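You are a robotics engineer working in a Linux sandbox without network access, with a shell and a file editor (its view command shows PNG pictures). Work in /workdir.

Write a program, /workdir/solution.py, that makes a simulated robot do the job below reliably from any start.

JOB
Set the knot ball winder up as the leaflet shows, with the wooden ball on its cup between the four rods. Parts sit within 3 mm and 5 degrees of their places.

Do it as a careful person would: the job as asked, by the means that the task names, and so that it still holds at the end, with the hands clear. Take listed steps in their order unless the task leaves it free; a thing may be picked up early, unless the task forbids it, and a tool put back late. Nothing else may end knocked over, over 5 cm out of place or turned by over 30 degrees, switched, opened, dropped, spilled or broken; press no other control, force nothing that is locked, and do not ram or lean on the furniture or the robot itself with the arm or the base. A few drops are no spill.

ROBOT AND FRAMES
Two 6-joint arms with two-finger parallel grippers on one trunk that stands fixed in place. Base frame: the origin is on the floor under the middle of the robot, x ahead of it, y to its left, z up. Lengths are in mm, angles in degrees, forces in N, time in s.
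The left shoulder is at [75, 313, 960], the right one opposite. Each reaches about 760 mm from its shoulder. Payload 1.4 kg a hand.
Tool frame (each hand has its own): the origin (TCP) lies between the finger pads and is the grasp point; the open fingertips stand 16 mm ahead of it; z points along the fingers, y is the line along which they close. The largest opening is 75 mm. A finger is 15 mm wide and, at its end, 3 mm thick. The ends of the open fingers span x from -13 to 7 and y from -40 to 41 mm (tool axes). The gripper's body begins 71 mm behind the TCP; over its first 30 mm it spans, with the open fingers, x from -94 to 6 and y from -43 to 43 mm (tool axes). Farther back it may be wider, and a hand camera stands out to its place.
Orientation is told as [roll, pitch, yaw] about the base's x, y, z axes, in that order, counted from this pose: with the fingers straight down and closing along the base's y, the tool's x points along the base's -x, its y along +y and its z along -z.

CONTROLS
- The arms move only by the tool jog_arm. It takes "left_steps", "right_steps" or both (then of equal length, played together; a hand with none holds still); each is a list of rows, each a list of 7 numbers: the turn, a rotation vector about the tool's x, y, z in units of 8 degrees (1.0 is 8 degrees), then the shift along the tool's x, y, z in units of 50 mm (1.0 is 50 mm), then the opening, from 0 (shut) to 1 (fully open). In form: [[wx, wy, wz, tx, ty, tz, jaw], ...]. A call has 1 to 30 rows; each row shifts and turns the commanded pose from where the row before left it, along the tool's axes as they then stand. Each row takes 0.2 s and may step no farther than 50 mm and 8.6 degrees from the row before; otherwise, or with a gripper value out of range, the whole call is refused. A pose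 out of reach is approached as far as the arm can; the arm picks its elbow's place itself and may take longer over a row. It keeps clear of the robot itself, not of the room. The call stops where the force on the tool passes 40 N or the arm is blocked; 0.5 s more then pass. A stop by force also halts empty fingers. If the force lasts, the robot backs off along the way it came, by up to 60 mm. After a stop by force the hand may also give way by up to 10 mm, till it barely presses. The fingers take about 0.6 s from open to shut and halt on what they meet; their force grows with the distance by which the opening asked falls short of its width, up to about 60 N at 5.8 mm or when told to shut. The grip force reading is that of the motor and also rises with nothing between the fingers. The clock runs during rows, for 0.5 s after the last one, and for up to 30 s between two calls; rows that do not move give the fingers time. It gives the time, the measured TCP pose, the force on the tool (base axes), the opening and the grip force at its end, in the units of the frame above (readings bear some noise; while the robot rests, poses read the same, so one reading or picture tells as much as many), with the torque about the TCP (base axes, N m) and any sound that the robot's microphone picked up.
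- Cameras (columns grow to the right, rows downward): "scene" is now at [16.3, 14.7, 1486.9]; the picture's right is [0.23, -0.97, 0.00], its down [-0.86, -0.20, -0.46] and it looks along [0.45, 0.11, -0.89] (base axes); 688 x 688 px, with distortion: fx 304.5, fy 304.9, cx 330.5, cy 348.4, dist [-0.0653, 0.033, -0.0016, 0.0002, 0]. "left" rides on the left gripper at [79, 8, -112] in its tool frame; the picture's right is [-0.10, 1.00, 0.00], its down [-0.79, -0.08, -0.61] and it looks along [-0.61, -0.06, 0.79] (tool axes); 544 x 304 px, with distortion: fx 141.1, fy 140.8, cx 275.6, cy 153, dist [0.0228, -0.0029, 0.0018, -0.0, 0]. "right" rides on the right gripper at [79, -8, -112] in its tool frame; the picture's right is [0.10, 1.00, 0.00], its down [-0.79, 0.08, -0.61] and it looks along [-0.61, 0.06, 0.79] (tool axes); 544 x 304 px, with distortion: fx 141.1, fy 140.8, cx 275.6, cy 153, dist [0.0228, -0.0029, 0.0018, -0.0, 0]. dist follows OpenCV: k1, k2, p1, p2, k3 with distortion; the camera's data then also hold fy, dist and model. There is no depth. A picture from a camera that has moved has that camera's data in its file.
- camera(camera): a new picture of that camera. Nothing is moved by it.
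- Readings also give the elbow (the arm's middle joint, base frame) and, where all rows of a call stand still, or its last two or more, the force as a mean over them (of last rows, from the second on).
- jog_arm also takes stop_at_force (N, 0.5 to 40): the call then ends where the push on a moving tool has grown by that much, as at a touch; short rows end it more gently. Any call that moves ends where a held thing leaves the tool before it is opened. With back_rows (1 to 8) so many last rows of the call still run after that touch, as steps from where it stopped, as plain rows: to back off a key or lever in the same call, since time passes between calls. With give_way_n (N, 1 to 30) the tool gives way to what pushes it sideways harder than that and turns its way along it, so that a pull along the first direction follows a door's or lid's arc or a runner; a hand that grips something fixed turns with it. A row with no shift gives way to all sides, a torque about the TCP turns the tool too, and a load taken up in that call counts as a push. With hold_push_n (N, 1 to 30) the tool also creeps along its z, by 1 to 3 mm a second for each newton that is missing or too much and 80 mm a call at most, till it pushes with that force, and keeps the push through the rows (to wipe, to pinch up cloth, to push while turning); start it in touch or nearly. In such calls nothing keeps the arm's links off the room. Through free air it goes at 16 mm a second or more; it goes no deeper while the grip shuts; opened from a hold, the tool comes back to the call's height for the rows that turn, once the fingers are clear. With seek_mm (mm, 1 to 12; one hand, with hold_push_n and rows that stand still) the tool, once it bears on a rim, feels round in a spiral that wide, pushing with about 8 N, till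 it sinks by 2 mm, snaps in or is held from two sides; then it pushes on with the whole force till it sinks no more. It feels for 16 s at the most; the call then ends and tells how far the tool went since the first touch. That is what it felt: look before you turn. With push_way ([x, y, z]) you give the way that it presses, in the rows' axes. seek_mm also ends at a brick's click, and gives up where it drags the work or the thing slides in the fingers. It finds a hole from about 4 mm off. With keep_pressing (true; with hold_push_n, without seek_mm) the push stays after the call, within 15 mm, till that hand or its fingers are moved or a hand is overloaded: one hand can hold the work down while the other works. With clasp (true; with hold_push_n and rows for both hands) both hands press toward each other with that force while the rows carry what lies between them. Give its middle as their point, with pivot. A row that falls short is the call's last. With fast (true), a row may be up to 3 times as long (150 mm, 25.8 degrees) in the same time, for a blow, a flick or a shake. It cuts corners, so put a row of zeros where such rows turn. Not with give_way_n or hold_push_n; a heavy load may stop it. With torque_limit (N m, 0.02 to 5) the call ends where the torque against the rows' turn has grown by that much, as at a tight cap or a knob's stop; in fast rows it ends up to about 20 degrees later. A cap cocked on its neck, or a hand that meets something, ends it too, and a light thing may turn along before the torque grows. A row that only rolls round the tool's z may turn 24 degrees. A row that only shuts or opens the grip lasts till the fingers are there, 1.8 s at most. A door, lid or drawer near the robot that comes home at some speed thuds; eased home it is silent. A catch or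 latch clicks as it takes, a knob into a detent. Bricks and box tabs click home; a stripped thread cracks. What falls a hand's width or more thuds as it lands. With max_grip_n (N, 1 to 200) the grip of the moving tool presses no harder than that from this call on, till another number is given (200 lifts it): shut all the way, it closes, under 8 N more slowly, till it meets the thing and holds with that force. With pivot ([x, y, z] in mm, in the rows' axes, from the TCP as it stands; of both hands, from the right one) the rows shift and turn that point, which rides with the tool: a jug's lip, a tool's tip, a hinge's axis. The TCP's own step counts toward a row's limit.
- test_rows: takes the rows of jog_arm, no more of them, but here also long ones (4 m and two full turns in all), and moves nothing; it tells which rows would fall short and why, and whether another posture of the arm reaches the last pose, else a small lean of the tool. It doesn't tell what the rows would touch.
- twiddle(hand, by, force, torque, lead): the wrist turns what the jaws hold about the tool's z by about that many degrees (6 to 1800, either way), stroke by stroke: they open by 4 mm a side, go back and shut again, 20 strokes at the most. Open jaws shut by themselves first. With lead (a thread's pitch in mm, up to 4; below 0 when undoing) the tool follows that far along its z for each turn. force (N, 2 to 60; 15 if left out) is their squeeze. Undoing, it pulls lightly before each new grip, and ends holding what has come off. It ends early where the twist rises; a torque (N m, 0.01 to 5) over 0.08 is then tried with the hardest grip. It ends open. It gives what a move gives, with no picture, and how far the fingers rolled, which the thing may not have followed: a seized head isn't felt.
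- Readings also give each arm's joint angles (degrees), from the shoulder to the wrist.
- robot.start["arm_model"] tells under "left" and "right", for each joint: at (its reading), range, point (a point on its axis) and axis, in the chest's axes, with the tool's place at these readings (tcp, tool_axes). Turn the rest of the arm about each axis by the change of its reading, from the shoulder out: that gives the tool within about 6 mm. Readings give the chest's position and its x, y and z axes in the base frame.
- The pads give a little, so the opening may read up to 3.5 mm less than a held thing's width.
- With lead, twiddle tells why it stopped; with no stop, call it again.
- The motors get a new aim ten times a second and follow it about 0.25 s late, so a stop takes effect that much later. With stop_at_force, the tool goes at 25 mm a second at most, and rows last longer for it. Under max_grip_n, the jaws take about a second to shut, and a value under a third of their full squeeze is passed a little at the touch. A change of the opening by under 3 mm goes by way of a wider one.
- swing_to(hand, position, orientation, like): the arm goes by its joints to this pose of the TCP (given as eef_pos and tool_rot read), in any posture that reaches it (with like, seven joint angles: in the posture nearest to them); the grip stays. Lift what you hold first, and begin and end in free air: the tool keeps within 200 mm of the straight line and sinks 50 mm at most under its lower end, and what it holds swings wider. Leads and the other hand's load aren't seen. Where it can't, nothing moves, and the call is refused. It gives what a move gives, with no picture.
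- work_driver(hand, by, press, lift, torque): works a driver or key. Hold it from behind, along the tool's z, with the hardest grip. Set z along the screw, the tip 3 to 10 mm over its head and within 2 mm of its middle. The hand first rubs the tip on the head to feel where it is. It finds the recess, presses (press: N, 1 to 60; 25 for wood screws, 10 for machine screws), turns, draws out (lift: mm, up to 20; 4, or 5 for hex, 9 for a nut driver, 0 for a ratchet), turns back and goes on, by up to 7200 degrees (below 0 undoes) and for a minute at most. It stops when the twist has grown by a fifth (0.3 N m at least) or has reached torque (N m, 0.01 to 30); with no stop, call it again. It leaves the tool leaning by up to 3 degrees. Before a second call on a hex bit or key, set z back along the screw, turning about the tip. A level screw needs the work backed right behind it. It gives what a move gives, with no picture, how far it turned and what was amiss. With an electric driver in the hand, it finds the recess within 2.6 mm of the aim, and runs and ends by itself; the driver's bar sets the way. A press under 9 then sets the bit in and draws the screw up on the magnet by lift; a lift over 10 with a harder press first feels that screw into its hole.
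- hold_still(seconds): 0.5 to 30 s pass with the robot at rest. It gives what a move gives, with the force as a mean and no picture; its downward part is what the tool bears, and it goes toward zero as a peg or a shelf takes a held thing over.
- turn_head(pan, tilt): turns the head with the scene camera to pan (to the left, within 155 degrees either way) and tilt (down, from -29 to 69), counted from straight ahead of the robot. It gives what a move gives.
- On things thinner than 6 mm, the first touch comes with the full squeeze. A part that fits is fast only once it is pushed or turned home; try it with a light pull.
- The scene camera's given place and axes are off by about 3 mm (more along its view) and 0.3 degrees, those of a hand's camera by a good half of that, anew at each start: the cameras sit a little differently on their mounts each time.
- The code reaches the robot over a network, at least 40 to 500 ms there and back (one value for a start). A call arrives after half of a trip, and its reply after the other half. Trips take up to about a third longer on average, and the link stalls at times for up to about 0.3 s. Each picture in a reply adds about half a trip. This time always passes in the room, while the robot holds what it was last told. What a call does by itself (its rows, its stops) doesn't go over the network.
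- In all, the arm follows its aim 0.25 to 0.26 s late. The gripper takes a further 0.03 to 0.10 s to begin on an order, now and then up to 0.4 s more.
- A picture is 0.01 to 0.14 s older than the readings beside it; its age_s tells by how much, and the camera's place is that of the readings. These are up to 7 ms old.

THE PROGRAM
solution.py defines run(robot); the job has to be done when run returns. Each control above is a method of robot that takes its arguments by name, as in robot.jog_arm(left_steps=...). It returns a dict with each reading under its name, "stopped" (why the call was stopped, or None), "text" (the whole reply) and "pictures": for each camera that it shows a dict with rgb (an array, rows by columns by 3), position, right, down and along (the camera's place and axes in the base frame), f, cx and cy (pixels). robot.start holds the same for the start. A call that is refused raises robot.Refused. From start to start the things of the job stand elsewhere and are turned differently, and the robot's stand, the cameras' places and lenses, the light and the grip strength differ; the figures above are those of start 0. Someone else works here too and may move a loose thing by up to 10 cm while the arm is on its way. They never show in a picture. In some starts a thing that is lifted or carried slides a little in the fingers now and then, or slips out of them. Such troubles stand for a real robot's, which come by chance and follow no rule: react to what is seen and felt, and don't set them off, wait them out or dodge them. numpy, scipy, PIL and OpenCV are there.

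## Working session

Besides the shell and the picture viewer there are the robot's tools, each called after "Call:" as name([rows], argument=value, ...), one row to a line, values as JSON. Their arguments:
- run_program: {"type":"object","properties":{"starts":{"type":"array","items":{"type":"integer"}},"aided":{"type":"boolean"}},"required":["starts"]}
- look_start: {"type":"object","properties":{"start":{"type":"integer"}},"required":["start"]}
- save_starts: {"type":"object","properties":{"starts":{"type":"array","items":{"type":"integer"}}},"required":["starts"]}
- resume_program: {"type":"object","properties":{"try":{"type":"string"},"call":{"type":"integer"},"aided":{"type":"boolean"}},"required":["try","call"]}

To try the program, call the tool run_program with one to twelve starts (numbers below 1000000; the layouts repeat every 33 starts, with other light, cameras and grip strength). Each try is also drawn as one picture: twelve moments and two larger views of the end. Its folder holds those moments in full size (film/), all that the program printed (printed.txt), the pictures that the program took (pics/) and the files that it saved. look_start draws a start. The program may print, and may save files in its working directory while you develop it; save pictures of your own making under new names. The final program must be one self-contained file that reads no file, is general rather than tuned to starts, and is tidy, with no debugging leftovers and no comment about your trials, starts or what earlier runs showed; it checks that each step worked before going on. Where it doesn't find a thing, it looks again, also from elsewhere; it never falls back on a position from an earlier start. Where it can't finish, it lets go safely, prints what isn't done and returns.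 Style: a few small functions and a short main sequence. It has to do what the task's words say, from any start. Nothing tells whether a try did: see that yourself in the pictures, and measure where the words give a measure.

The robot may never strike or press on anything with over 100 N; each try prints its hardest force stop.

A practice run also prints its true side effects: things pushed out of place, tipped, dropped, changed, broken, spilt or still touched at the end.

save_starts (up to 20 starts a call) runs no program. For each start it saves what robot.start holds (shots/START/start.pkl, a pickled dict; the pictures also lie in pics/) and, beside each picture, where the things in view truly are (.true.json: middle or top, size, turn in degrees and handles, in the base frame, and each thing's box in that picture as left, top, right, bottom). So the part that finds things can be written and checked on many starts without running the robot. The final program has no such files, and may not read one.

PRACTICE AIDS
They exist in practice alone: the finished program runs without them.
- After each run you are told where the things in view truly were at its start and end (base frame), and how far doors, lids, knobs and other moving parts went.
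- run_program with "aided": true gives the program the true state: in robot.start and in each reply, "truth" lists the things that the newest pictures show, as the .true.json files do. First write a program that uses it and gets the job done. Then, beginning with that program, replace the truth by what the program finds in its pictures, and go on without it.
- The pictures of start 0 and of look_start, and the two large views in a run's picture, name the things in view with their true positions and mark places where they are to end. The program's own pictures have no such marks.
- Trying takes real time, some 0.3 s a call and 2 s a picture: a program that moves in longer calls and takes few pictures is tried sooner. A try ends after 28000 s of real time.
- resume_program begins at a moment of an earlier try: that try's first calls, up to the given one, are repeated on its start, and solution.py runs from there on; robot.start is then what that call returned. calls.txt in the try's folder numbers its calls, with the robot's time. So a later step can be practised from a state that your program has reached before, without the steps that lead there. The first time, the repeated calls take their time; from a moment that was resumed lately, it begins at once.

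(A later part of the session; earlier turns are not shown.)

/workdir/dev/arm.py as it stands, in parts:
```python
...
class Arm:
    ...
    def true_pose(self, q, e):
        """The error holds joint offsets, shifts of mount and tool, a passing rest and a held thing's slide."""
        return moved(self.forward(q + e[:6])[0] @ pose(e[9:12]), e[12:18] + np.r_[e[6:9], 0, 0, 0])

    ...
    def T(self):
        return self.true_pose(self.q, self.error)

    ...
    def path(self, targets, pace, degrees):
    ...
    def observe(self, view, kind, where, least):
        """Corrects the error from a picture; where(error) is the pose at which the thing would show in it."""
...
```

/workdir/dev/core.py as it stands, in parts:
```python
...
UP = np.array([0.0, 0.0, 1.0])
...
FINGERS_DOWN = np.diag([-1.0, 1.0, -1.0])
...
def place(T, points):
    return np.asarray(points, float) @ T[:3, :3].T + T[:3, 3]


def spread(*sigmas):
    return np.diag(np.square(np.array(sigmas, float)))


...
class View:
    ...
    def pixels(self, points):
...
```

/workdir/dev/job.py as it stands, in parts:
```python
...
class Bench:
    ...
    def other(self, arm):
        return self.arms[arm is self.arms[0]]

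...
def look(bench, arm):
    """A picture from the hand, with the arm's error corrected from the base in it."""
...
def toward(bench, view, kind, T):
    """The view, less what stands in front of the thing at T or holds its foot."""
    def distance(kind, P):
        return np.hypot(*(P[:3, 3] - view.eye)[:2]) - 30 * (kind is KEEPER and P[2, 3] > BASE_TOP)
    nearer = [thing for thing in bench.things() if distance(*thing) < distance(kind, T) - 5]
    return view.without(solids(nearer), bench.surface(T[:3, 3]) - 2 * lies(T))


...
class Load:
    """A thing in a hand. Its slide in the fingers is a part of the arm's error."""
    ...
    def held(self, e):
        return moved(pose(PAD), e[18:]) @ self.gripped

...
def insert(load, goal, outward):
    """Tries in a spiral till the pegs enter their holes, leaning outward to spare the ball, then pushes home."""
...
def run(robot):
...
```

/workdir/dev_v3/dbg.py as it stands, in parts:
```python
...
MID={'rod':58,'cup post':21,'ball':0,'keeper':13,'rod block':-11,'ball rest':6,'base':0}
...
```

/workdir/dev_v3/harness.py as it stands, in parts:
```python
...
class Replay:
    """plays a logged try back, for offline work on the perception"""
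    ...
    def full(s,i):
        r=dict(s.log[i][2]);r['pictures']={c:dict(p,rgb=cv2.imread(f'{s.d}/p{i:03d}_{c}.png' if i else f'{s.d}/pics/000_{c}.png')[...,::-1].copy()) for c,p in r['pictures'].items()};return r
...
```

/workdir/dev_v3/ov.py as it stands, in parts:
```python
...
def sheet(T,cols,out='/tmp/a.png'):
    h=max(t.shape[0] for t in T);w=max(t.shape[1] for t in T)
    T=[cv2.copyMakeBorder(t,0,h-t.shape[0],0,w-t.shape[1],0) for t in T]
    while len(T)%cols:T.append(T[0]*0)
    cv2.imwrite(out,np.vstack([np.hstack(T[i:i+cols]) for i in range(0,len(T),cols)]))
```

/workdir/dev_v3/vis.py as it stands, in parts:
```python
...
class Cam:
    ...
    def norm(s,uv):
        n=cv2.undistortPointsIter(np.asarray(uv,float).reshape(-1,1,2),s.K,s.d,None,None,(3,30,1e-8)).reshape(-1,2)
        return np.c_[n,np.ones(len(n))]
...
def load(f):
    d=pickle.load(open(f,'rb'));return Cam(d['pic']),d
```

Call:
run_program(starts=[31,32,1001,1002])

```text
start 31: the program ran to its end; ended at 517 s after 333 calls; force stops 0; side effects: none; picture: runs/023_start31/film.png
truly, at the start (base frame, mm): winding rod middle [487.0, 182.0, 805.0], turned -88.0 degrees; winding rod middle [489.0, 134.0, 805.0], turned -88.0 degrees; winding rod middle [439.0, 180.0, 805.0], turned -88.0 degrees; winding rod middle [441.0, 132.0, 805.0], turned -88.0 degrees; cup post middle [451.0, 294.0, 761.0], turned 25.0 degrees; wooden ball middle [503.0, -39.0, 759.0], turned -90.0 degrees; keeper plate middle [461.0, -264.0, 753.0], turned -7.0 degrees; cord end fuser plug middle [330.0, 603.0, 830.0], turned 180.0 degrees; ball rest middle [455.0, -135.0, 746.0], turned -90.0 degrees; cord end fuser cord middle [329.0, 691.0, 760.0]; fuser plunger middle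 [180.0, 850.0, 886.0], slid to -0.0 (shut 0.0, open 22.0); rod block middle [440.0, 156.0, 751.0], turned -88.0 degrees; cord end fuser middle [250.0, 850.0, 813.0], turned 180.0 degrees
truly, at the end (base frame, mm): winding rod middle [377.0, 33.0, 805.0], turned -110.0 degrees; winding rod middle [377.0, -3.0, 805.0], turned -80.0 degrees; winding rod middle [413.0, -3.0, 805.0], turned -111.0 degrees; winding rod middle [413.0, 33.0, 805.0], turned -121.0 degrees; cup post middle [395.0, 15.0, 768.0], turned -16.0 degrees; wooden ball middle [395.0, 15.0, 806.0], turned -80.0 degrees; keeper plate middle [395.0, 15.0, 861.0], turned 0.0 degrees; rod block middle [439.0, 155.0, 751.0], turned -88.0 degrees; ball rest middle [455.0, -135.0, 746.0], turned -90.0 degrees
truly, parts that move: fuser plunger slides from 0 (shut) to 22 (open) mm: -0 at the start, -0 to -0 on the way, -0 at the end
The winder is set up.

start 32: the program ran to its end; ended at 574 s after 338 calls; force stops 0; side effects: none; picture: runs/023_start32/film.png
truly, at the start (base frame, mm): winding rod middle [600.0, 155.0, 805.0], turned -101.0 degrees; winding rod middle [591.0, 108.0, 805.0], turned -101.0 degrees; winding rod middle [553.0, 164.0, 805.0], turned -101.0 degrees; winding rod middle [544.0, 117.0, 805.0], turned -101.0 degrees; cup post middle [462.0, 38.0, 761.0], turned -145.0 degrees; wooden ball middle [595.0, -83.0, 759.0], turned 39.0 degrees; keeper plate middle [404.0, -254.0, 753.0], turned 58.0 degrees; ball rest middle [505.0, -185.0, 746.0], turned -90.0 degrees; cord end fuser cord middle [379.0, 641.0, 760.0]; fuser plunger middle [230.0, 800.0, 886.0], slid to -0.0 (shut 0.0, open 22.0); cord end fuser middle [300.0, 800.0, 813.0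], turned 180.0 degrees; fuser power key middle [375.0, 830.0, 792.0], slid to -0.0 (shut 0.0, open 2.0); rod block middle [548.0, 140.0, 751.0], turned -101.0 degrees; leaflet middle [771.0, -102.0, 873.0], turned -83.0 degrees
truly, at the end (base frame, mm): winding rod middle [427.0, -53.0, 805.0], turned 170.0 degrees; winding rod middle [427.0, -17.0, 805.0], turned -120.0 degrees; winding rod middle [463.0, -53.0, 805.0], turned -130.0 degrees; winding rod middle [463.0, -17.0, 805.0], turned -71.0 degrees; cup post middle [445.0, -35.0, 768.0], turned 166.0 degrees; wooden ball middle [445.0, -35.0, 806.0], turned 58.0 degrees; keeper plate middle [445.0, -35.0, 861.0], turned 90.0 degrees; ball rest middle [505.0, -185.0, 746.0], turned -90.0 degrees; rod block middle [547.0, 140.0, 751.0], turned -101.0 degrees
truly, parts that move: fuser plunger slides from 0 (shut) to 22 (open) mm: -0 at the start, -0 to -0 on the way, -0 at the end; fuser power key slides from 0 (shut) to 2 (open) mm: -0 at the start, -0 to -0 on the way, -0 at the end
The winder is set up.

start 1001: the program ran to its end; ended at 631 s after 550 calls; force stops 0; side effects: none; picture: runs/023_start1001/film.png
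truly, at the start (base frame, mm): winding rod middle [580.0, 199.0, 805.0], turned -82.0 degrees; winding rod middle [587.0, 152.0, 805.0], turned -82.0 degrees; winding rod middle [532.0, 192.0, 805.0], turned -82.0 degrees; winding rod middle [539.0, 145.0, 805.0], turned -82.0 degrees; cup post middle [522.0, 76.0, 761.0], turned -61.0 degrees; wooden ball middle [538.0, -241.0, 759.0], turned 90.0 degrees; keeper plate middle [489.0, -156.0, 753.0], turned 95.0 degrees; cord end fuser plug middle [480.0, 553.0, 830.0], turned 180.0 degrees; fuser plunger middle [330.0, 800.0, 886.0], slid to -0.0 (shut 0.0, open 22.0); cord end fuser cord middle [479.0, 641.0, 760.0]; ball rest middle [605.0, -185.0, 746.0], turned -90.0 degrees; cord end fuser middle [400.0, 800.0, 813.0], turned 180.0 degrees; rod block middle [536.0, 168.0, 751.0], turned -82.0 degrees; fuser power key middle [475.0, 830.0, 792.0], slid to -0.0 (shut 0.0, open 2.0)
truly, at the end (base frame, mm): winding rod middle [527.0, -53.0, 805.0], turned -150.0 degrees; winding rod middle [527.0, -17.0, 805.0], turned -101.0 degrees; winding rod middle [563.0, -53.0, 805.0], turned -110.0 degrees; winding rod middle [563.0, -17.0, 805.0], turned -60.0 degrees; cup post middle [545.0, -35.0, 768.0], turned -61.0 degrees; wooden ball middle [545.0, -35.0, 806.0], turned 110.0 degrees; keeper plate middle [545.0, -35.0, 861.0], turned 90.0 degrees; rod block middle [535.0, 168.0, 751.0], turned -82.0 degrees
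truly, parts that move: fuser plunger slides from 0 (shut) to 22 (open) mm: -0 at the start, -0 to -0 on the way, -0 at the end; fuser power key slides from 0 (shut) to 2 (open) mm: -0 at the start, -0 to -0 on the way, -0 at the end
The winder is set up.

start 1002: the program ran to its end; ended at 479 s after 367 calls; force stops 0; side effects: none; picture: runs/023_start1002/film.png
truly, at the start (base frame, mm): winding rod middle [532.0, 155.0, 805.0], turned -94.0 degrees; winding rod middle [529.0, 107.0, 805.0], turned -94.0 degrees; winding rod middle [484.0, 158.0, 805.0], turned -94.0 degrees; winding rod middle [481.0, 110.0, 805.0], turned -94.0 degrees; cup post middle [356.0, 149.0, 761.0], turned -75.0 degrees; wooden ball middle [538.0, -198.0, 767.0], turned -125.0 degrees; keeper plate middle [417.0, -181.0, 753.0], turned -154.0 degrees; cord end fuser plug middle [380.0, 553.0, 830.0], turned 180.0 degrees; cord end fuser cord middle [379.0, 641.0, 760.0]; fuser plunger middle [230.0, 800.0, 886.0], slid to -0.0 (shut 0.0, open 22.0); cord end fuser middle [300.0, 800.0, 813.0], turned 180.0 degrees; fuser power key middle [375.0, 830.0, 792.0], slid to -0.0 (shut 0.0, open 2.0); ball rest middle [538.0, -198.0, 746.0], turned -125.0 degrees
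truly, at the end (base frame, mm): winding rod middle [427.0, -17.0, 805.0], turned -121.0 degrees; winding rod middle [427.0, -53.0, 805.0], turned -89.0 degrees; winding rod middle [463.0, -53.0, 805.0], turned -120.0 degrees; winding rod middle [463.0, -17.0, 805.0], turned -63.0 degrees; cup post middle [445.0, -35.0, 768.0], turned -86.0 degrees; wooden ball middle [445.0, -35.0, 806.0], turned -116.0 degrees; keeper plate middle [445.0, -35.0, 861.0], turned -180.0 degrees; rod block middle [482.0, 134.0, 751.0], turned -94.0 degrees; ball rest middle [538.0, -197.0, 746.0], turned -125.0 degrees
truly, parts that move: fuser plunger slides from 0 (shut) to 22 (open) mm: -0 at the start, -0 to -0 on the way, -0 at the end; fuser power key slides from 0 (shut) to 2 (open) mm: -0 at the start, -0 to -0 on the way, -0 at the end
The winder is set up.
```

```bash
cd /workdir && cp solution.py fallback_023.py; dev/lg 022_start13 4 150 | head -14;  dev/lg 022_start13 3 150 | sed -n 6,18p; dev/lg 022_start19 4 150 | grep -B8 "#408 watch"; dev/lg 022_start27 4 150 | grep -B8 "#223 watch"; ls runs/022_start13/p0[23]*; python3 - <<'E'
import pickle,numpy as np
L=pickle.load(open('/workdir/runs/022_start13/log.pkl','rb'))
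for i in range(26,40):
    n,kw,r=L[i]
    if 'left_width' in r: print(i,n,r['t'],r['left_eef_pos'],r['left_width'],[ (t['centre'],t.get('tilt')) for t in r.get('truth') or [] if t['name']=='cup post'])
E
```

```text
== /workdir/runs/022_start13/out.txt
STEP cup post
 plan cup post left cost 5.9 pick -27/40 R591 put 1/40 R506
 #23 locate cup post 0.73/46 [-0.2 -0.4 0.2 0 ] err [-0.3 -0.4 0.1] tilt 0/0
 #25 locate cup post 0.56/50 [0 0.5 0.1 0 ] err [-0.3 0.1 0.2] tilt 0/0
 #27 locate cup post 0.61/52 [-0.1 0.1 0.1 0 ] err [-0.3 0.2 0.3] tilt 0/0
 #29 locate cup post 0.54/50 [-0.1 0.4 0.1 0 ] err [-0.5 0.5 0.4] tilt 0/0
 #30 gripped 20.8 [1.6 -0.4 0.3]
 carry wanted 9 [494 -97 816] [444 -31 830]
 stand by cost 8.3 across 87 gap 55 hind 0.0 [-40, 230, 150]
 #37 watch b0.86/147 b0.88/152 side 0.62/31 [-0.1 -3 -6.6 -0.5 0.8] own 0.45/39 [2 2.3 -1.9 0.5 -0.5] err [-0.1 0.3 5.1] tilt 1/1
 #40 watch b0.84/137 b0.93/139 side 0.54/28 [0.1 -0.2 -0.2 -0.2 -0.2] own 0.50/38 [0.1 0.2 -0.1 -0.1 0.2] err [-0.4 -0.4 5.4] tilt 0/2
 #43 watch b0.85/132 b0.95/132 side 0.53/27 [0.2 -0.2 -0.1 -0.1 -0.2] own 0.50/37 [0 0 0.4 0 0 ] err [-0.4 0.4 5.6] tilt 0/1
 #44 peck 0 [-0.4 0.4 3.6] [0.8 1.4 -7.4] [-0.7 -0.1 0.8]
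 stand by cost 8.3 across 87 gap 55 hind 0.0 [-40, 230, 150]
 #44 peck 0 [-0.4 0.4 3.6] [0.8 1.4 -7.4] [-0.7 -0.1 0.8]
 pressed [0.4 -0.1 5.7 -0.1 -0.1 0.1] [-2.1 1.3 3.5]
 #53 peck 1 [0.1 -0.1 3.9] [-0.6 0.3 -7.6] [0.7 -0.8 0.8]
 pressed [0.5 -0.4 6.1 -0.3 -0.2 0 ] [-1.3 1.9 3.4]
 #61 peck 2 [1 -0.3 6.1] [-0.1 0.4 -7.6] [-0.6 0.5 1.7]
 pressed [0.7 -0.3 6 -0.2 -0.1 0 ] [-4.7 3.1 4.1]
 #75 peck 3 [-0.4 0.1 3.2] [-0.7 -0.6 -6.5] [0.9 0.5 -0.5]
 pressed [0.6 -0.6 6 -0.2 -0.2 0 ] [-1.2 0.3 2.8]
 #92 peck 4 [-0.2 -0.6 3.3] [-0.7 -0.3 -9.3] [-0.4 0.8 0.2]
 pressed [0.3 -0.5 6.2 0.4 0.2 0 ] [-1.1 0.1 6.4]
 #106 peck 5 [1 1.2 4.5] [5.3 -1 -0.9] [-2 1.6 0 ]
 #116 peck 6 [-2.2 -0.1 3.9] [2.1 -3.9 -0.9] [-0.7 0.2 2.7]
 plan rod right cost 6.5 pick -4/35 R576 put 4/35 R460
 #394 locate rod block 0.73/168 [-0.6 3.1 1.7 0.1] err [-1.1 4 1.6] tilt 0/0
 #395 locate rod block 0.71/168 [-0.1 -0.2 0.3 0 ] err [-1.1 3.8 2 ] tilt 0/0
 #397 locate rod block 0.74/173 [-0.2 -2.6 0.2 0 ] err [-1.3 1.1 2.2] tilt 0/0
 #399 locate rod block 0.74/173 [-0.9 -1.3 0.8 0.2] err [-2.2 -0.2 3 ] tilt 0/0
 #401 gripped 10.8 [0.2 -0.6 -2 ]
 carry wanted 15 [497 72 888] [403 -60 878] [460 -117 878]
 stand by cost 9.6 across -73 gap 53 hind 0.4 [40, 230, 150]
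 #408 watch b0.87/94 b0.87/94 side 0.81/42 [-0.2 1.7 -3.8 0.5 1 ] own 0.74/43 [2.1 -2.4 -2.5 -0.7 -0.6] err [1 0 -0.2] tilt 1/0
 plan rod right cost 6.8 pick -1/40 R592 put 2/40 R467
 #208 locate rod block 0.74/174 [-0.4 0.7 1.2 0.3] err [-1.1 2.9 1.3] tilt 0/0
 #209 locate rod block 0.74/174 [-0.2 -0.2 0.2 0 ] err [-1.3 2.6 1.4] tilt 0/0
 #211 locate rod block 0.78/184 [0.5 -2 0.3 0 ] err [-0.8 0.6 1.7] tilt 0/0
 #213 locate rod block 0.73/179 [-0.4 -0.2 0.3 -0.1] err [-1.2 0.3 2 ] tilt 0/0
 #216 gripped 10.8 [0.6 1.8 1.6]
 carry wanted 15 [472 127 889] [354 33 881] [411 -24 881]
 stand by cost 9.0 across -80 gap 53 hind 0.4 [40, 230, 150]
 #223 watch b0.85/95 b0.74/93 side 0.75/43 [-1.1 2.3 -3.7 1.1 0.8] own 0.83/43 [1.8 -1.7 -2.4 -1.2 -1.3] err [0.3 -0.7 0.8] tilt 1/1
runs/022_start13/p023_left.png
runs/022_start13/p025_left.png
runs/022_start13/p027_left.png
runs/022_start13/p029_left.png
runs/022_start13/p036_left.png
runs/022_start13/p037_right.png
runs/022_start13/p039_left.png
26 jog_arm 53.9 [496.1, -105.8, 806.9] 41.9 [([495.0, -105.0, 761.0], 0)]
28 jog_arm 56.3 [494.4, -105.6, 781.3] 41.9 [([495.0, -105.0, 761.0], 0)]
30 jog_arm 58.1 [495.2, -106.0, 780.9] 20.8 [([496.0, -105.0, 761.0], 1)]
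31 jog_arm 60.4 [493.5, -102.7, 813.6] 20.8 [([493.0, -103.0, 793.0], 2)]
33 jog_arm 63.4 [444.2, -32.7, 824.9] 20.5 [([446.0, -32.0, 792.0], 1)]
35 jog_arm 67.0 [444.0, -32.6, 825.0] 20.5 [([446.0, -32.0, 792.0], 1)]
38 jog_arm 69.4 [443.0, -34.5, 815.9] 20.5 [([446.0, -33.0, 783.0], 2)]
```

```bash
cd /workdir && cat > dev/slips.py <<'E'
import sys;sys.path.insert(0,'/workdir/dev')
import pickle,glob
from core import *
np.set_printoptions(precision=1,suppress=True,linewidth=200)
N=0
for d in sorted(glob.glob('/workdir/runs/'+sys.argv[1])):
    try:L=pickle.load(open(d+'/log.pkl','rb'))
    except Exception: continue
    N+=1
    for h in('left','right'):
        shut=False;last=None
        for i,(n,kw,r) in enumerate(L):
            if n!='jog_arm' or isinstance(r,tuple) or h+'_steps' not in kw or not r.get('truth'):continue
            shut=kw[h+'_steps'][-1][6]==0
            if not shut:last=None;continue
            R=Rotation.from_euler('xyz',r[h+'_tool_rot'],degrees=True).as_matrix()@FINGERS_DOWN;p=np.array(r[h+'_eef_pos'])
            c=[t for t in r['truth'] if t['name'] in('cup post','wooden ball','winding rod','keeper plate') and (last is None or t['name']==last[0])]
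            if not c:continue
            key=(lambda t:np.linalg.norm((t['centre']-p)*[1,1,.3])) 
            t=min(c,key=key);o=R.T@(t['centre']-p)
            if last is not None and (np.linalg.norm(o-last[1])>5.5 or abs(r[h+'_width']-last[2])>2) and last[2]>5 and last[4]<60:
                print(d.split('/')[-1],i,h,t['name'],'rows',len(kw[h+'_steps']),'since grip',round(r['t']-t0,1),'d',R@(o-last[1]),'w',last[2],r[h+'_width'],'tilt',last[3],t.get('tilt'),r['stopped'],'at',t['centre'])
            if last is None:t0=r['t']
            last=(t['name'],o,r[h+'_width'],t.get('tilt'),np.linalg.norm(o))
print(N,'runs')
E
python3 dev/slips.py '0[12]*' | cut -c1-200 | tail -30
```

```text
Traceback (most recent call last):
  File "/workdir/dev/slips.py", line 12, in <module>
    for i,(n,kw,r) in enumerate(L):
          ^^^^^^^^
ValueError: too many values to unpack (expected 3)
```

```bash
cd /workdir && (python3 dev/slips.py '01[6-8]*'; python3 dev/slips.py '02[0-2]*') | cut -c1-200 | tail -30
```

```text
021_start25 138 left winding rod rows 13 since grip 5.9 d [ 2.   4.1 -3.3] w 10.6 10.6 tilt 0 0 None at [481.0, -70.0, 850.0]
021_start25 188 left winding rod rows 13 since grip 6.0 d [ 4.6  7.9 -2.2] w 10.8 10.8 tilt 1 1 None at [480.0, 4.0, 842.0]
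021_start25 76 right wooden ball rows 15 since grip 6.2 d [  5.7 -10.7  -2.6] w 36.3 36.3 tilt 1 0 None at [444.0, -35.0, 830.0]
021_start25 249 right winding rod rows 16 since grip 6.9 d [-4.1  5.   6.7] w 10.6 10.6 tilt 2 1 None at [411.0, -69.0, 845.0]
022_start13 33 left cup post rows 8 since grip 5.3 d [  1.9   1.1 -12.3] w 20.8 20.5 tilt 2 1 None at [446.0, -32.0, 792.0]
022_start13 155 right wooden ball rows 11 since grip 5.9 d [ 3.7 -9.  -1. ] w 36.3 36.3 tilt 0 1 None at [445.0, -38.0, 831.0]
022_start13 312 right winding rod rows 16 since grip 8.6 d [-4.9  6.2  4.7] w 10.6 10.6 tilt 1 0 None at [410.0, -68.0, 840.0]
022_start19 39 left cup post rows 21 since grip 12.0 d [-1.  -4.8 -2.6] w 20.5 20.5 tilt 3 2 None at [494.0, -83.0, 804.0]
022_start19 232 right winding rod rows 25 since grip 12.1 d [3.2 3.6 3.5] w 10.6 10.6 tilt 0 0 None at [526.0, -118.0, 844.0]
022_start19 402 right winding rod rows 8 since grip 2.3 d [ 0.4 -0.6 -7.2] w 10.8 10.6 tilt 0 0 None at [501.0, 71.0, 845.0]
022_start19 404 right winding rod rows 14 since grip 7.5 d [-2.3  4.8  3. ] w 10.6 10.6 tilt 0 0 None at [463.0, -116.0, 838.0]
022_start21 157 left winding rod rows 8 since grip 6.1 d [-3.7 -2.  -4. ] w 10.5 10.5 tilt 0 1 None at [428.0, 50.0, 841.0]
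022_start21 193 left winding rod rows 24 since grip 12.1 d [ 2.9 -6.5 -4.8] w 10.5 10.8 tilt 0 1 None at [361.0, -16.0, 844.0]
022_start26 157 left winding rod rows 22 since grip 15.2 d [ 3.1  1.7 -4.3] w 10.7 10.7 tilt 1 2 None at [476.0, -115.0, 837.0]
022_start26 251 right winding rod rows 17 since grip 9.7 d [-1.2  4.2  3.6] w 10.7 10.7 tilt 0 0 None at [410.0, -119.0, 844.0]
022_start26 334 right keeper plate rows 17 since grip 7.5 d [ 1.  -6.7 -0.7] w 14.4 14.4 tilt 0 1 None at [443.0, -86.0, 900.0]
022_start27 33 left cup post rows 20 since grip 12.0 d [5.4 5.8 0. ] w 20.8 20.5 tilt 1 1 None at [446.0, 16.0, 807.0]
022_start27 265 left winding rod rows 8 since grip 4.6 d [3.5 4.6 0.6] w 10.8 10.8 tilt 0 1 None at [413.0, 49.0, 841.0]
022_start27 308 left keeper plate rows 14 since grip 6.7 d [5.3 6.2 2.4] w 14.3 14.3 tilt 0 1 None at [443.0, 21.0, 898.0]
022_start27 217 right winding rod rows 8 since grip 2.3 d [-1.8  1.2 -6.8] w 10.8 10.5 tilt 1 1 None at [472.0, 133.0, 844.0]
022_start28 31 left cup post rows 8 since grip 2.3 d [-0.5 -0.5 -8. ] w 20.6 20.6 tilt 2 1 None at [491.0, 252.0, 790.0]
022_start28 33 left cup post rows 22 since grip 19.6 d [-4.8  0.9 -3.6] w 20.6 20.6 tilt 1 2 None at [393.0, -35.0, 797.0]
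022_start28 112 left winding rod rows 19 since grip 12.4 d [-3.5  0.4 -4.5] w 10.8 10.6 tilt 0 1 None at [425.0, -67.0, 837.0]
022_start28 78 right wooden ball rows 12 since grip 5.7 d [ 3.4 -4.8 -1. ] w 36.2 36.2 tilt 1 1 None at [394.0, -37.0, 829.0]
022_start29 294 left winding rod rows 9 since grip 5.1 d [ 3.8  4.9 -0.6] w 10.5 10.5 tilt 0 1 None at [579.0, -1.0, 845.0]
022_start29 404 left winding rod rows 17 since grip 7.9 d [ 3.3  6.3 -2.2] w 10.7 10.7 tilt 0 1 None at [511.0, -67.0, 843.0]
022_start29 81 right wooden ball rows 11 since grip 5.7 d [ 1.2 -6.9 -0.4] w 36.1 36.1 tilt 1 1 None at [545.0, -37.0, 834.0]
022_start30 111 left winding rod rows 8 since grip 2.2 d [-0.8 -1.4 -7.5] w 10.7 10.7 tilt 0 0 None at [433.0, 110.0, 845.0]
022_start30 244 right winding rod rows 15 since grip 7.3 d [-1.8  0.7  5.6] w 10.7 10.7 tilt 1 0 None at [411.0, -69.0, 842.0]
25 runs
```

```bash
cd /workdir && sed -i 's/(np.linalg.norm(o-last\[1\])>5.5 or/((R@(o-last[1]))[2]<(-5.5 if len(kw[h+"_steps"])>9 else -3) or/' dev/slips.py && (python3 dev/slips.py '01[6-8]*'; python3 dev/slips.py '02[0-2]*') | cut -c1-130 | sed -E 's/ +/ /g' | tail -40
```

```text
017_start1 32 left cup post rows 3 since grip 4.2 d [-0.4 -0.5 -5.9] w 20.9 20.9 tilt 2 4 None at [540.0, 150.0, 798.0]
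017_start11 148 left winding rod rows 17 since grip 7.2 d [ 0.4 -2.3 -5.7] w 10.7 10.7 tilt 1 0 None at [526.0, -54.0, 927.0]
017_start3 70 left winding rod rows 8 since grip 2.4 d [ 0.5 -0.1 -3.6] w 10.7 10.6 tilt 0 0 None at [449.0, 175.0, 851.0]
017_start3 181 left winding rod rows 8 since grip 2.4 d [-0.2 0. -4.5] w 10.7 10.6 tilt 0 0 None at [489.0, 152.0, 848.0]
16 runs
021_start19 240 left winding rod rows 8 since grip 2.3 d [-0.8 -1.2 -7.4] w 10.6 10.6 tilt 1 2 None at [451.0, 65.0, 846.0]
021_start21 170 left winding rod rows 9 since grip 6.3 d [-3.8 -2.1 -3.9] w 10.5 10.8 tilt 0 1 None at [427.0, 51.0, 842.0]
022_start13 33 left cup post rows 8 since grip 5.3 d [ 1.9 1.1 -12.3] w 20.8 20.5 tilt 2 1 None at [446.0, -32.0, 792.0]
022_start19 402 right winding rod rows 8 since grip 2.3 d [ 0.4 -0.6 -7.2] w 10.8 10.6 tilt 0 0 None at [501.0, 71.0, 845.0]
022_start21 157 left winding rod rows 8 since grip 6.1 d [-3.7 -2. -4. ] w 10.5 10.5 tilt 0 1 None at [428.0, 50.0, 841.0]
022_start27 217 right winding rod rows 8 since grip 2.3 d [-1.8 1.2 -6.8] w 10.8 10.5 tilt 1 1 None at [472.0, 133.0, 844.0]
022_start28 31 left cup post rows 8 since grip 2.3 d [-0.5 -0.5 -8. ] w 20.6 20.6 tilt 2 1 None at [491.0, 252.0, 790.0]
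022_start30 111 left winding rod rows 8 since grip 2.2 d [-0.8 -1.4 -7.5] w 10.7 10.7 tilt 0 0 None at [433.0, 110.0, 845.0]
25 runs
```

```bash
cd /workdir && cat > /tmp/strays.py <<'E'
import sys;sys.path.insert(0,'/workdir/dev')
import harness,ov,pickle
from core import *
T=[]
for s in (13,19,21,25,26):
    r=harness.Replay(f'/workdir/runs/021_start{s}')
    got={}
    for i,(n,kw,x) in enumerate(r.log):
        if n=='camera':
            for t in x.get('truth') or []:
                if t['name']=='winding rod' and t['centre'][2]<800 and t['centre'][1]>230:
                    v=View(r.full(i)['pictures'][kw['camera']]) if (kw['camera']=='scene' and 'scene' not in got) or (kw['camera']!='scene' and 'hand' not in got and 150<np.linalg.norm(np.array(x['pictures'][kw['camera']]['position'])-t['centre'])<300) else None
                    if v is None: continue
                    u=v.pixels(np.array(t['centre'],float)).astype(int);h=50 if kw['camera']=='scene' else 75
                    if not(h<u[0]<v.rgb.shape[1]-h and 30<u[1]<v.rgb.shape[0]-90):continue
                    im=cv2.getRectSubPix(v.rgb.astype('u1'),(2*h,2*h),tuple(map(float,u)))[...,::-1]
                    got['scene' if kw['camera']=='scene' else 'hand']=cv2.resize(im,(300,300),interpolation=cv2.INTER_CUBIC);print(s,i,kw['camera'],t['centre'],t.get('tilt'))
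    T.append((got.get('scene'),got.get('hand',np.zeros((300,300,3),'u1'))))
ov.sheet([t[0] for t in T]+[t[1] for t in T],5)
E
python3 /tmp/strays.py
```

```text
13 152 scene [416.0, 296.0, 798.0] 0
13 246 right [416.0, 296.0, 798.0] 0
19 251 scene [448.0, 293.0, 746.0] 90
19 364 left [521.0, 231.0, 746.0] 90
21 859 scene [427.0, 276.0, 746.0] 90
21 1106 left [427.0, 276.0, 746.0] 90
25 122 scene [416.0, 296.0, 798.0] 0
25 239 right [416.0, 296.0, 798.0] 0
26 154 scene [476.0, 309.0, 746.0] 90
```

View /tmp/a.png

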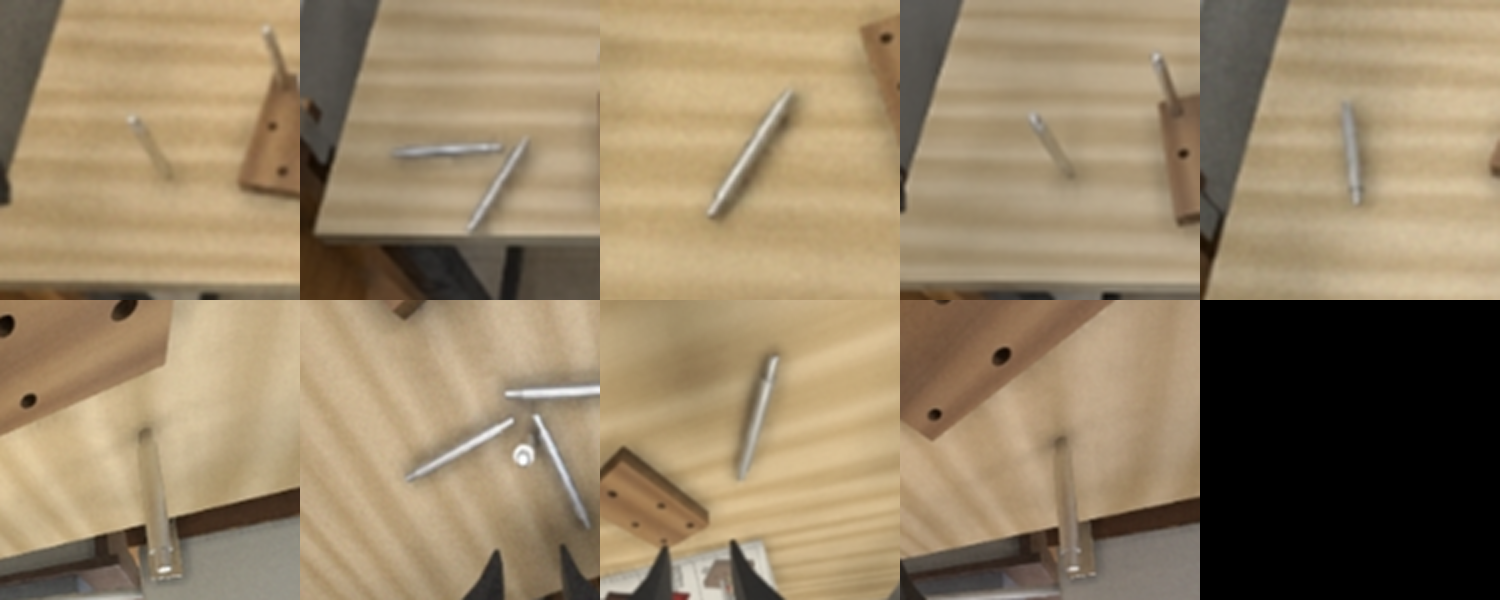

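```bash
cd /workdir
cat > /tmp/slide.py <<'E'
import sys;sys.path.insert(0,'/workdir/dev_v3')
import harness,job,dbg,os,pickle,contextlib,io
from job import *
dbg.keep=lambda *a:None
OUT=[];FITS=[]
def observed(arm,view,kind,prior,f,good): FITS.append(f)
dbg.observed=observed
def terr(b,kind,T):
    p=place(T,dbg.MID[kind.name]*UP);c=[t for t in b.robot.truth if t['name']==dbg.N.get(kind.name,kind.name)]
    return min((p-t['centre']-dbg.OFF for t in c),key=np.linalg.norm) if c else np.zeros(3)
def watch(self,slack):
    bench,arm=self.bench,self.arm
    own,side=look(bench,arm),look(bench,bench.other(arm))
    def both():
        s=arm.observe(toward(bench,side,self.kind,self.T),self.kind,lambda e:arm.true_pose(arm.q,e)@self.held(e),0.3)
        arm.observe(toward(bench,own,self.kind,self.T),self.kind,lambda e:own.T@np.linalg.inv(own.mount)@self.held(e),0.3)
        return s
    arm.error_cov[18:,18:]+=spread(*slack)
    e0,c0=arm.error.copy(),arm.error_cov.copy();down=np.r_[np.zeros(18),-UP@arm.T[:3,:3],0,0,0]
    first=slack[0]>1
    for fake in ((0,7,12) if first or bench.robot.n%3==0 else (0,)):
        R=[]
        for slid,doubt in [(0,0),(9,4)]:
            arm.error=e0+(slid-fake)*down;arm.error_cov=c0+doubt**2*np.outer(down,down)+(slid>0)*np.diag([0]*18+[1,1,1,1,1,.2])
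            both();R.append([FITS[-2].share,FITS[-2].count,FITS[-1].share,FITS[-1].count,*terr(bench,self.kind,self.T)])
        OUT.append((sys.argv[1][-11:],bench.robot.n,self.kind.name,first,fake,np.array(R)))
    arm.error,arm.error_cov=e0,c0
    return both()
job.Load.watch=watch
r=harness.Replay(os.path.abspath(sys.argv[1]));os.chdir('/tmp')
try:
    with contextlib.redirect_stdout(io.StringIO()): job.run(r)
except harness.End as e: print(e)
pickle.dump(OUT,open('/tmp/slide_'+sys.argv[1].split('/')[-1]+'.pkl','wb'))
E
export OMP_NUM_THREADS=1 OPENBLAS_NUM_THREADS=1; time (ls -d runs/022_* | timeout 560 xargs -P2 -n1 python3 /tmp/slide.py); ls /tmp/slide_*
```

```text
/tmp/slide_022_start13.pkl
/tmp/slide_022_start19.pkl
/tmp/slide_022_start21.pkl
/tmp/slide_022_start26.pkl
/tmp/slide_022_start27.pkl
/tmp/slide_022_start28.pkl
real	9m20.017s
user	14m25.839s
sys	0m46.366s
```

```bash
cd /workdir; cat > /tmp/an.py <<'E'
import pickle,glob,numpy as np
np.set_printoptions(precision=2,suppress=True,linewidth=200)
O=[o for f in sorted(glob.glob('/tmp/slide_*.pkl')) for o in pickle.load(open(f,'rb'))]
print(len(O))
for c in (0.4,):
  for k in ('cup post','ball','rod','keeper'):
    good=[];bad=[];same=0;both=[]
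    for run,n,name,first,fake,R in O:
        if name!=k:continue
        ev=(R[:,0]-c)*R[:,1]+(R[:,2]-c)*R[:,3];d=ev[1]-ev[0];ez=np.abs(R[:,6])
        if abs(R[0,6]-R[1,6])<2.5:
            same+=1
            if ez.min()>3.5:both.append((run[-2:],n,fake,round(float(R[0,6]),1)))
        elif ez[1]<ez[0]:good.append(round(float(d),1))
        else:bad.append((round(float(d),1),run[-2:],n,fake))
    print(k,'same',same,'slide right',len(good),sorted(good)[:10],'slide wrong',len(bad),sorted(bad)[-6:],'both wrong',both[:8])
E
python3 /tmp/an.py
```

```text
402
cup post same 41 slide right 42 [10.2, 11.4, 20.5, 21.3, 22.5, 23.0, 24.2, 24.8, 24.9, 25.3] slide wrong 6 [(-29.3, '28', 45, 0), (-24.8, '28', 49, 0), (-24.5, '26', 44, 0), (-20.0, '21', 40, 0), (-19.7, '13', 131, 0), (-11.9, '28', 54, 0)] both wrong []
ball same 17 slide right 11 [2.2, 13.6, 14.7, 15.3, 17.1, 18.4, 18.9, 24.2, 25.6, 25.7] slide wrong 14 [(-11.1, '28', 85, 0), (-10.6, '19', 132, 0), (-9.5, '21', 85, 0), (-9.1, '27', 88, 0), (-9.0, '27', 86, 0), (-8.8, '19', 123, 12)] both wrong []
rod same 85 slide right 72 [-2.9, -2.2, -0.6, -0.5, -0.3, -0.1, 0.3, 0.3, 0.5, 0.6] slide wrong 72 [(1.0, '27', 242, 0), (1.1, '13', 202, 0), (2.0, '13', 337, 0), (3.0, '28', 119, 0), (3.1, '13', 243, 0), (3.1, '19', 328, 0)] both wrong []
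keeper same 36 slide right 6 [35.5, 50.1, 61.6, 63.6, 77.0, 77.6] slide wrong 0 [] both wrong []
```

```bash
cd /workdir && cat >> /tmp/an.py <<'E'
print()
for run,n,name,first,fake,R in O:
    if name!='rod' or abs(R[0,6]-R[1,6])<2.5:continue
    ev=(R[:,0]-.4)*R[:,1]+(R[:,2]-.4)*R[:,3];d=ev[1]-ev[0];right=abs(R[1,6])<abs(R[0,6])
    if (right and d<4) or (not right and d>0.5):
        print(run[-2:],n,'first' if first else '     ',fake,'right' if right else 'WRONG',f'{d:.1f}',*[f'{r[0]:.2f}/{r[1]:.0f} {r[2]:.2f}/{r[3]:.0f} ez {r[6]:.1f} |' for r in R])
print('first',sorted(round(float(((R[:,0]-.4)*R[:,1]+(R[:,2]-.4)*R[:,3])@[-1,1])) for _,_,k,f,fk,R in O if k=='rod' and f and abs(R[0,6]-R[1,6])>2.5 and abs(R[1,6])<abs(R[0,6])))
print('first wrong',sorted(round(float(((R[:,0]-.4)*R[:,1]+(R[:,2]-.4)*R[:,3])@[-1,1])) for _,_,k,f,fk,R in O if k=='rod' and f and abs(R[0,6]-R[1,6])>2.5 and abs(R[1,6])>abs(R[0,6])))
E
python3 /tmp/an.py | tail -n +6 | cut -c1-120
```

```text
13 202       0 WRONG 1.1 0.71/34 0.65/14 ez -0.4 | 0.72/35 0.69/13 ez -3.4 |
13 243       0 WRONG 3.1 0.67/25 0.00/0 ez -0.8 | 0.75/24 0.60/8 ez -9.7 |
13 243       7 right -0.1 0.69/28 0.00/0 ez 6.2 | 0.72/25 0.00/0 ez -2.8 |
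13 243       12 right 1.3 0.69/28 0.00/0 ez 11.1 | 0.73/28 0.00/0 ez 0.6 |
13 288       7 right 2.5 0.00/0 0.68/17 ez 7.2 | 0.00/0 0.80/18 ez -0.3 |
13 288       12 right 3.9 0.00/0 0.60/19 ez 12.2 | 0.00/0 0.86/17 ez 0.2 |
13 337       0 WRONG 2.0 0.73/30 0.60/34 ez 0.4 | 0.77/25 0.70/32 ez -14.5 |
13 379       0 WRONG 0.7 0.65/28 0.74/28 ez 0.7 | 0.72/24 0.77/26 ez -15.7 |
19 258       7 right 0.5 0.87/12 0.77/22 ez 7.0 | 0.69/17 0.82/22 ez -0.6 |
19 258       12 right -0.6 0.86/10 0.86/22 ez 11.0 | 0.78/14 0.81/22 ez -0.4 |
19 264       7 right 2.5 0.75/17 0.76/19 ez 6.9 | 0.70/21 0.87/19 ez -0.2 |
19 264       12 right -2.2 0.80/16 0.88/20 ez 11.2 | 0.71/20 0.81/19 ez 0.3 |
19 270       7 right 1.0 0.64/27 0.85/20 ez 6.9 | 0.71/31 0.74/20 ez -2.2 |
19 291       7 right 0.3 0.80/14 0.84/18 ez 6.7 | 0.65/20 0.88/18 ez -1.7 |
19 291       12 right -0.5 0.94/11 0.91/19 ez 10.8 | 0.77/17 0.86/19 ez -1.6 |
19 300       7 right 3.7 0.76/16 0.83/19 ez 5.9 | 0.89/19 0.89/17 ez -1.1 |
19 300       12 right 3.0 0.79/15 0.88/19 ez 10.0 | 0.89/19 0.88/18 ez -0.9 |
19 308 first 12 right -0.3 0.96/13 0.87/22 ez 7.8 | 0.87/18 0.82/21 ez -2.5 |
19 315       12 right 3.1 0.82/21 0.92/20 ez 8.9 | 0.86/26 0.89/21 ez 0.3 |
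19 318       7 right 0.6 0.72/24 0.87/19 ez 5.2 | 0.72/28 0.86/18 ez -2.5 |
19 328       0 WRONG 3.1 0.71/14 0.00/0 ez -1.3 | 0.72/14 0.66/11 ez -16.1 |
19 411       12 right 3.0 0.70/36 0.62/37 ez 12.9 | 0.73/39 0.63/39 ez 7.6 |
19 426       12 right -2.9 0.63/30 0.70/31 ez 12.3 | 0.58/31 0.64/33 ez 8.2 |
26 174       7 right 3.5 0.68/37 0.77/17 ez 7.2 | 0.72/40 0.86/16 ez 0.6 |
26 306       7 right 0.7 0.61/28 0.88/30 ez 7.3 | 0.61/29 0.90/30 ez 0.7 |
26 306       12 right 3.7 0.55/28 0.78/30 ez 12.3 | 0.63/29 0.78/33 ez 2.6 |
27 127       0 WRONG 0.8 0.69/40 0.60/22 ez 0.4 | 0.69/39 0.65/21 ez -4.0 |
27 139       0 WRONG 0.6 0.77/29 0.74/9 ez -0.0 | 0.84/25 0.75/10 ez -3.4 |
27 242       0 WRONG 1.0 0.52/29 0.63/31 ez 0.2 | 0.53/29 0.64/32 ez -6.7 |
28 116 first 7 right 0.3 0.66/39 0.73/32 ez 3.0 | 0.66/41 0.73/32 ez -1.3 |
28 119       0 WRONG 3.0 0.67/40 0.74/21 ez -1.5 | 0.74/38 0.78/21 ez -5.3 |
first [0, 0, 5, 5, 6, 6, 8, 8, 10, 10, 11, 13, 13, 14, 15, 15, 16, 18, 18, 18, 18, 20]
first wrong [-14, -12, -12, -11, -10, -9, -6, -3, -2, -1, -1]
```

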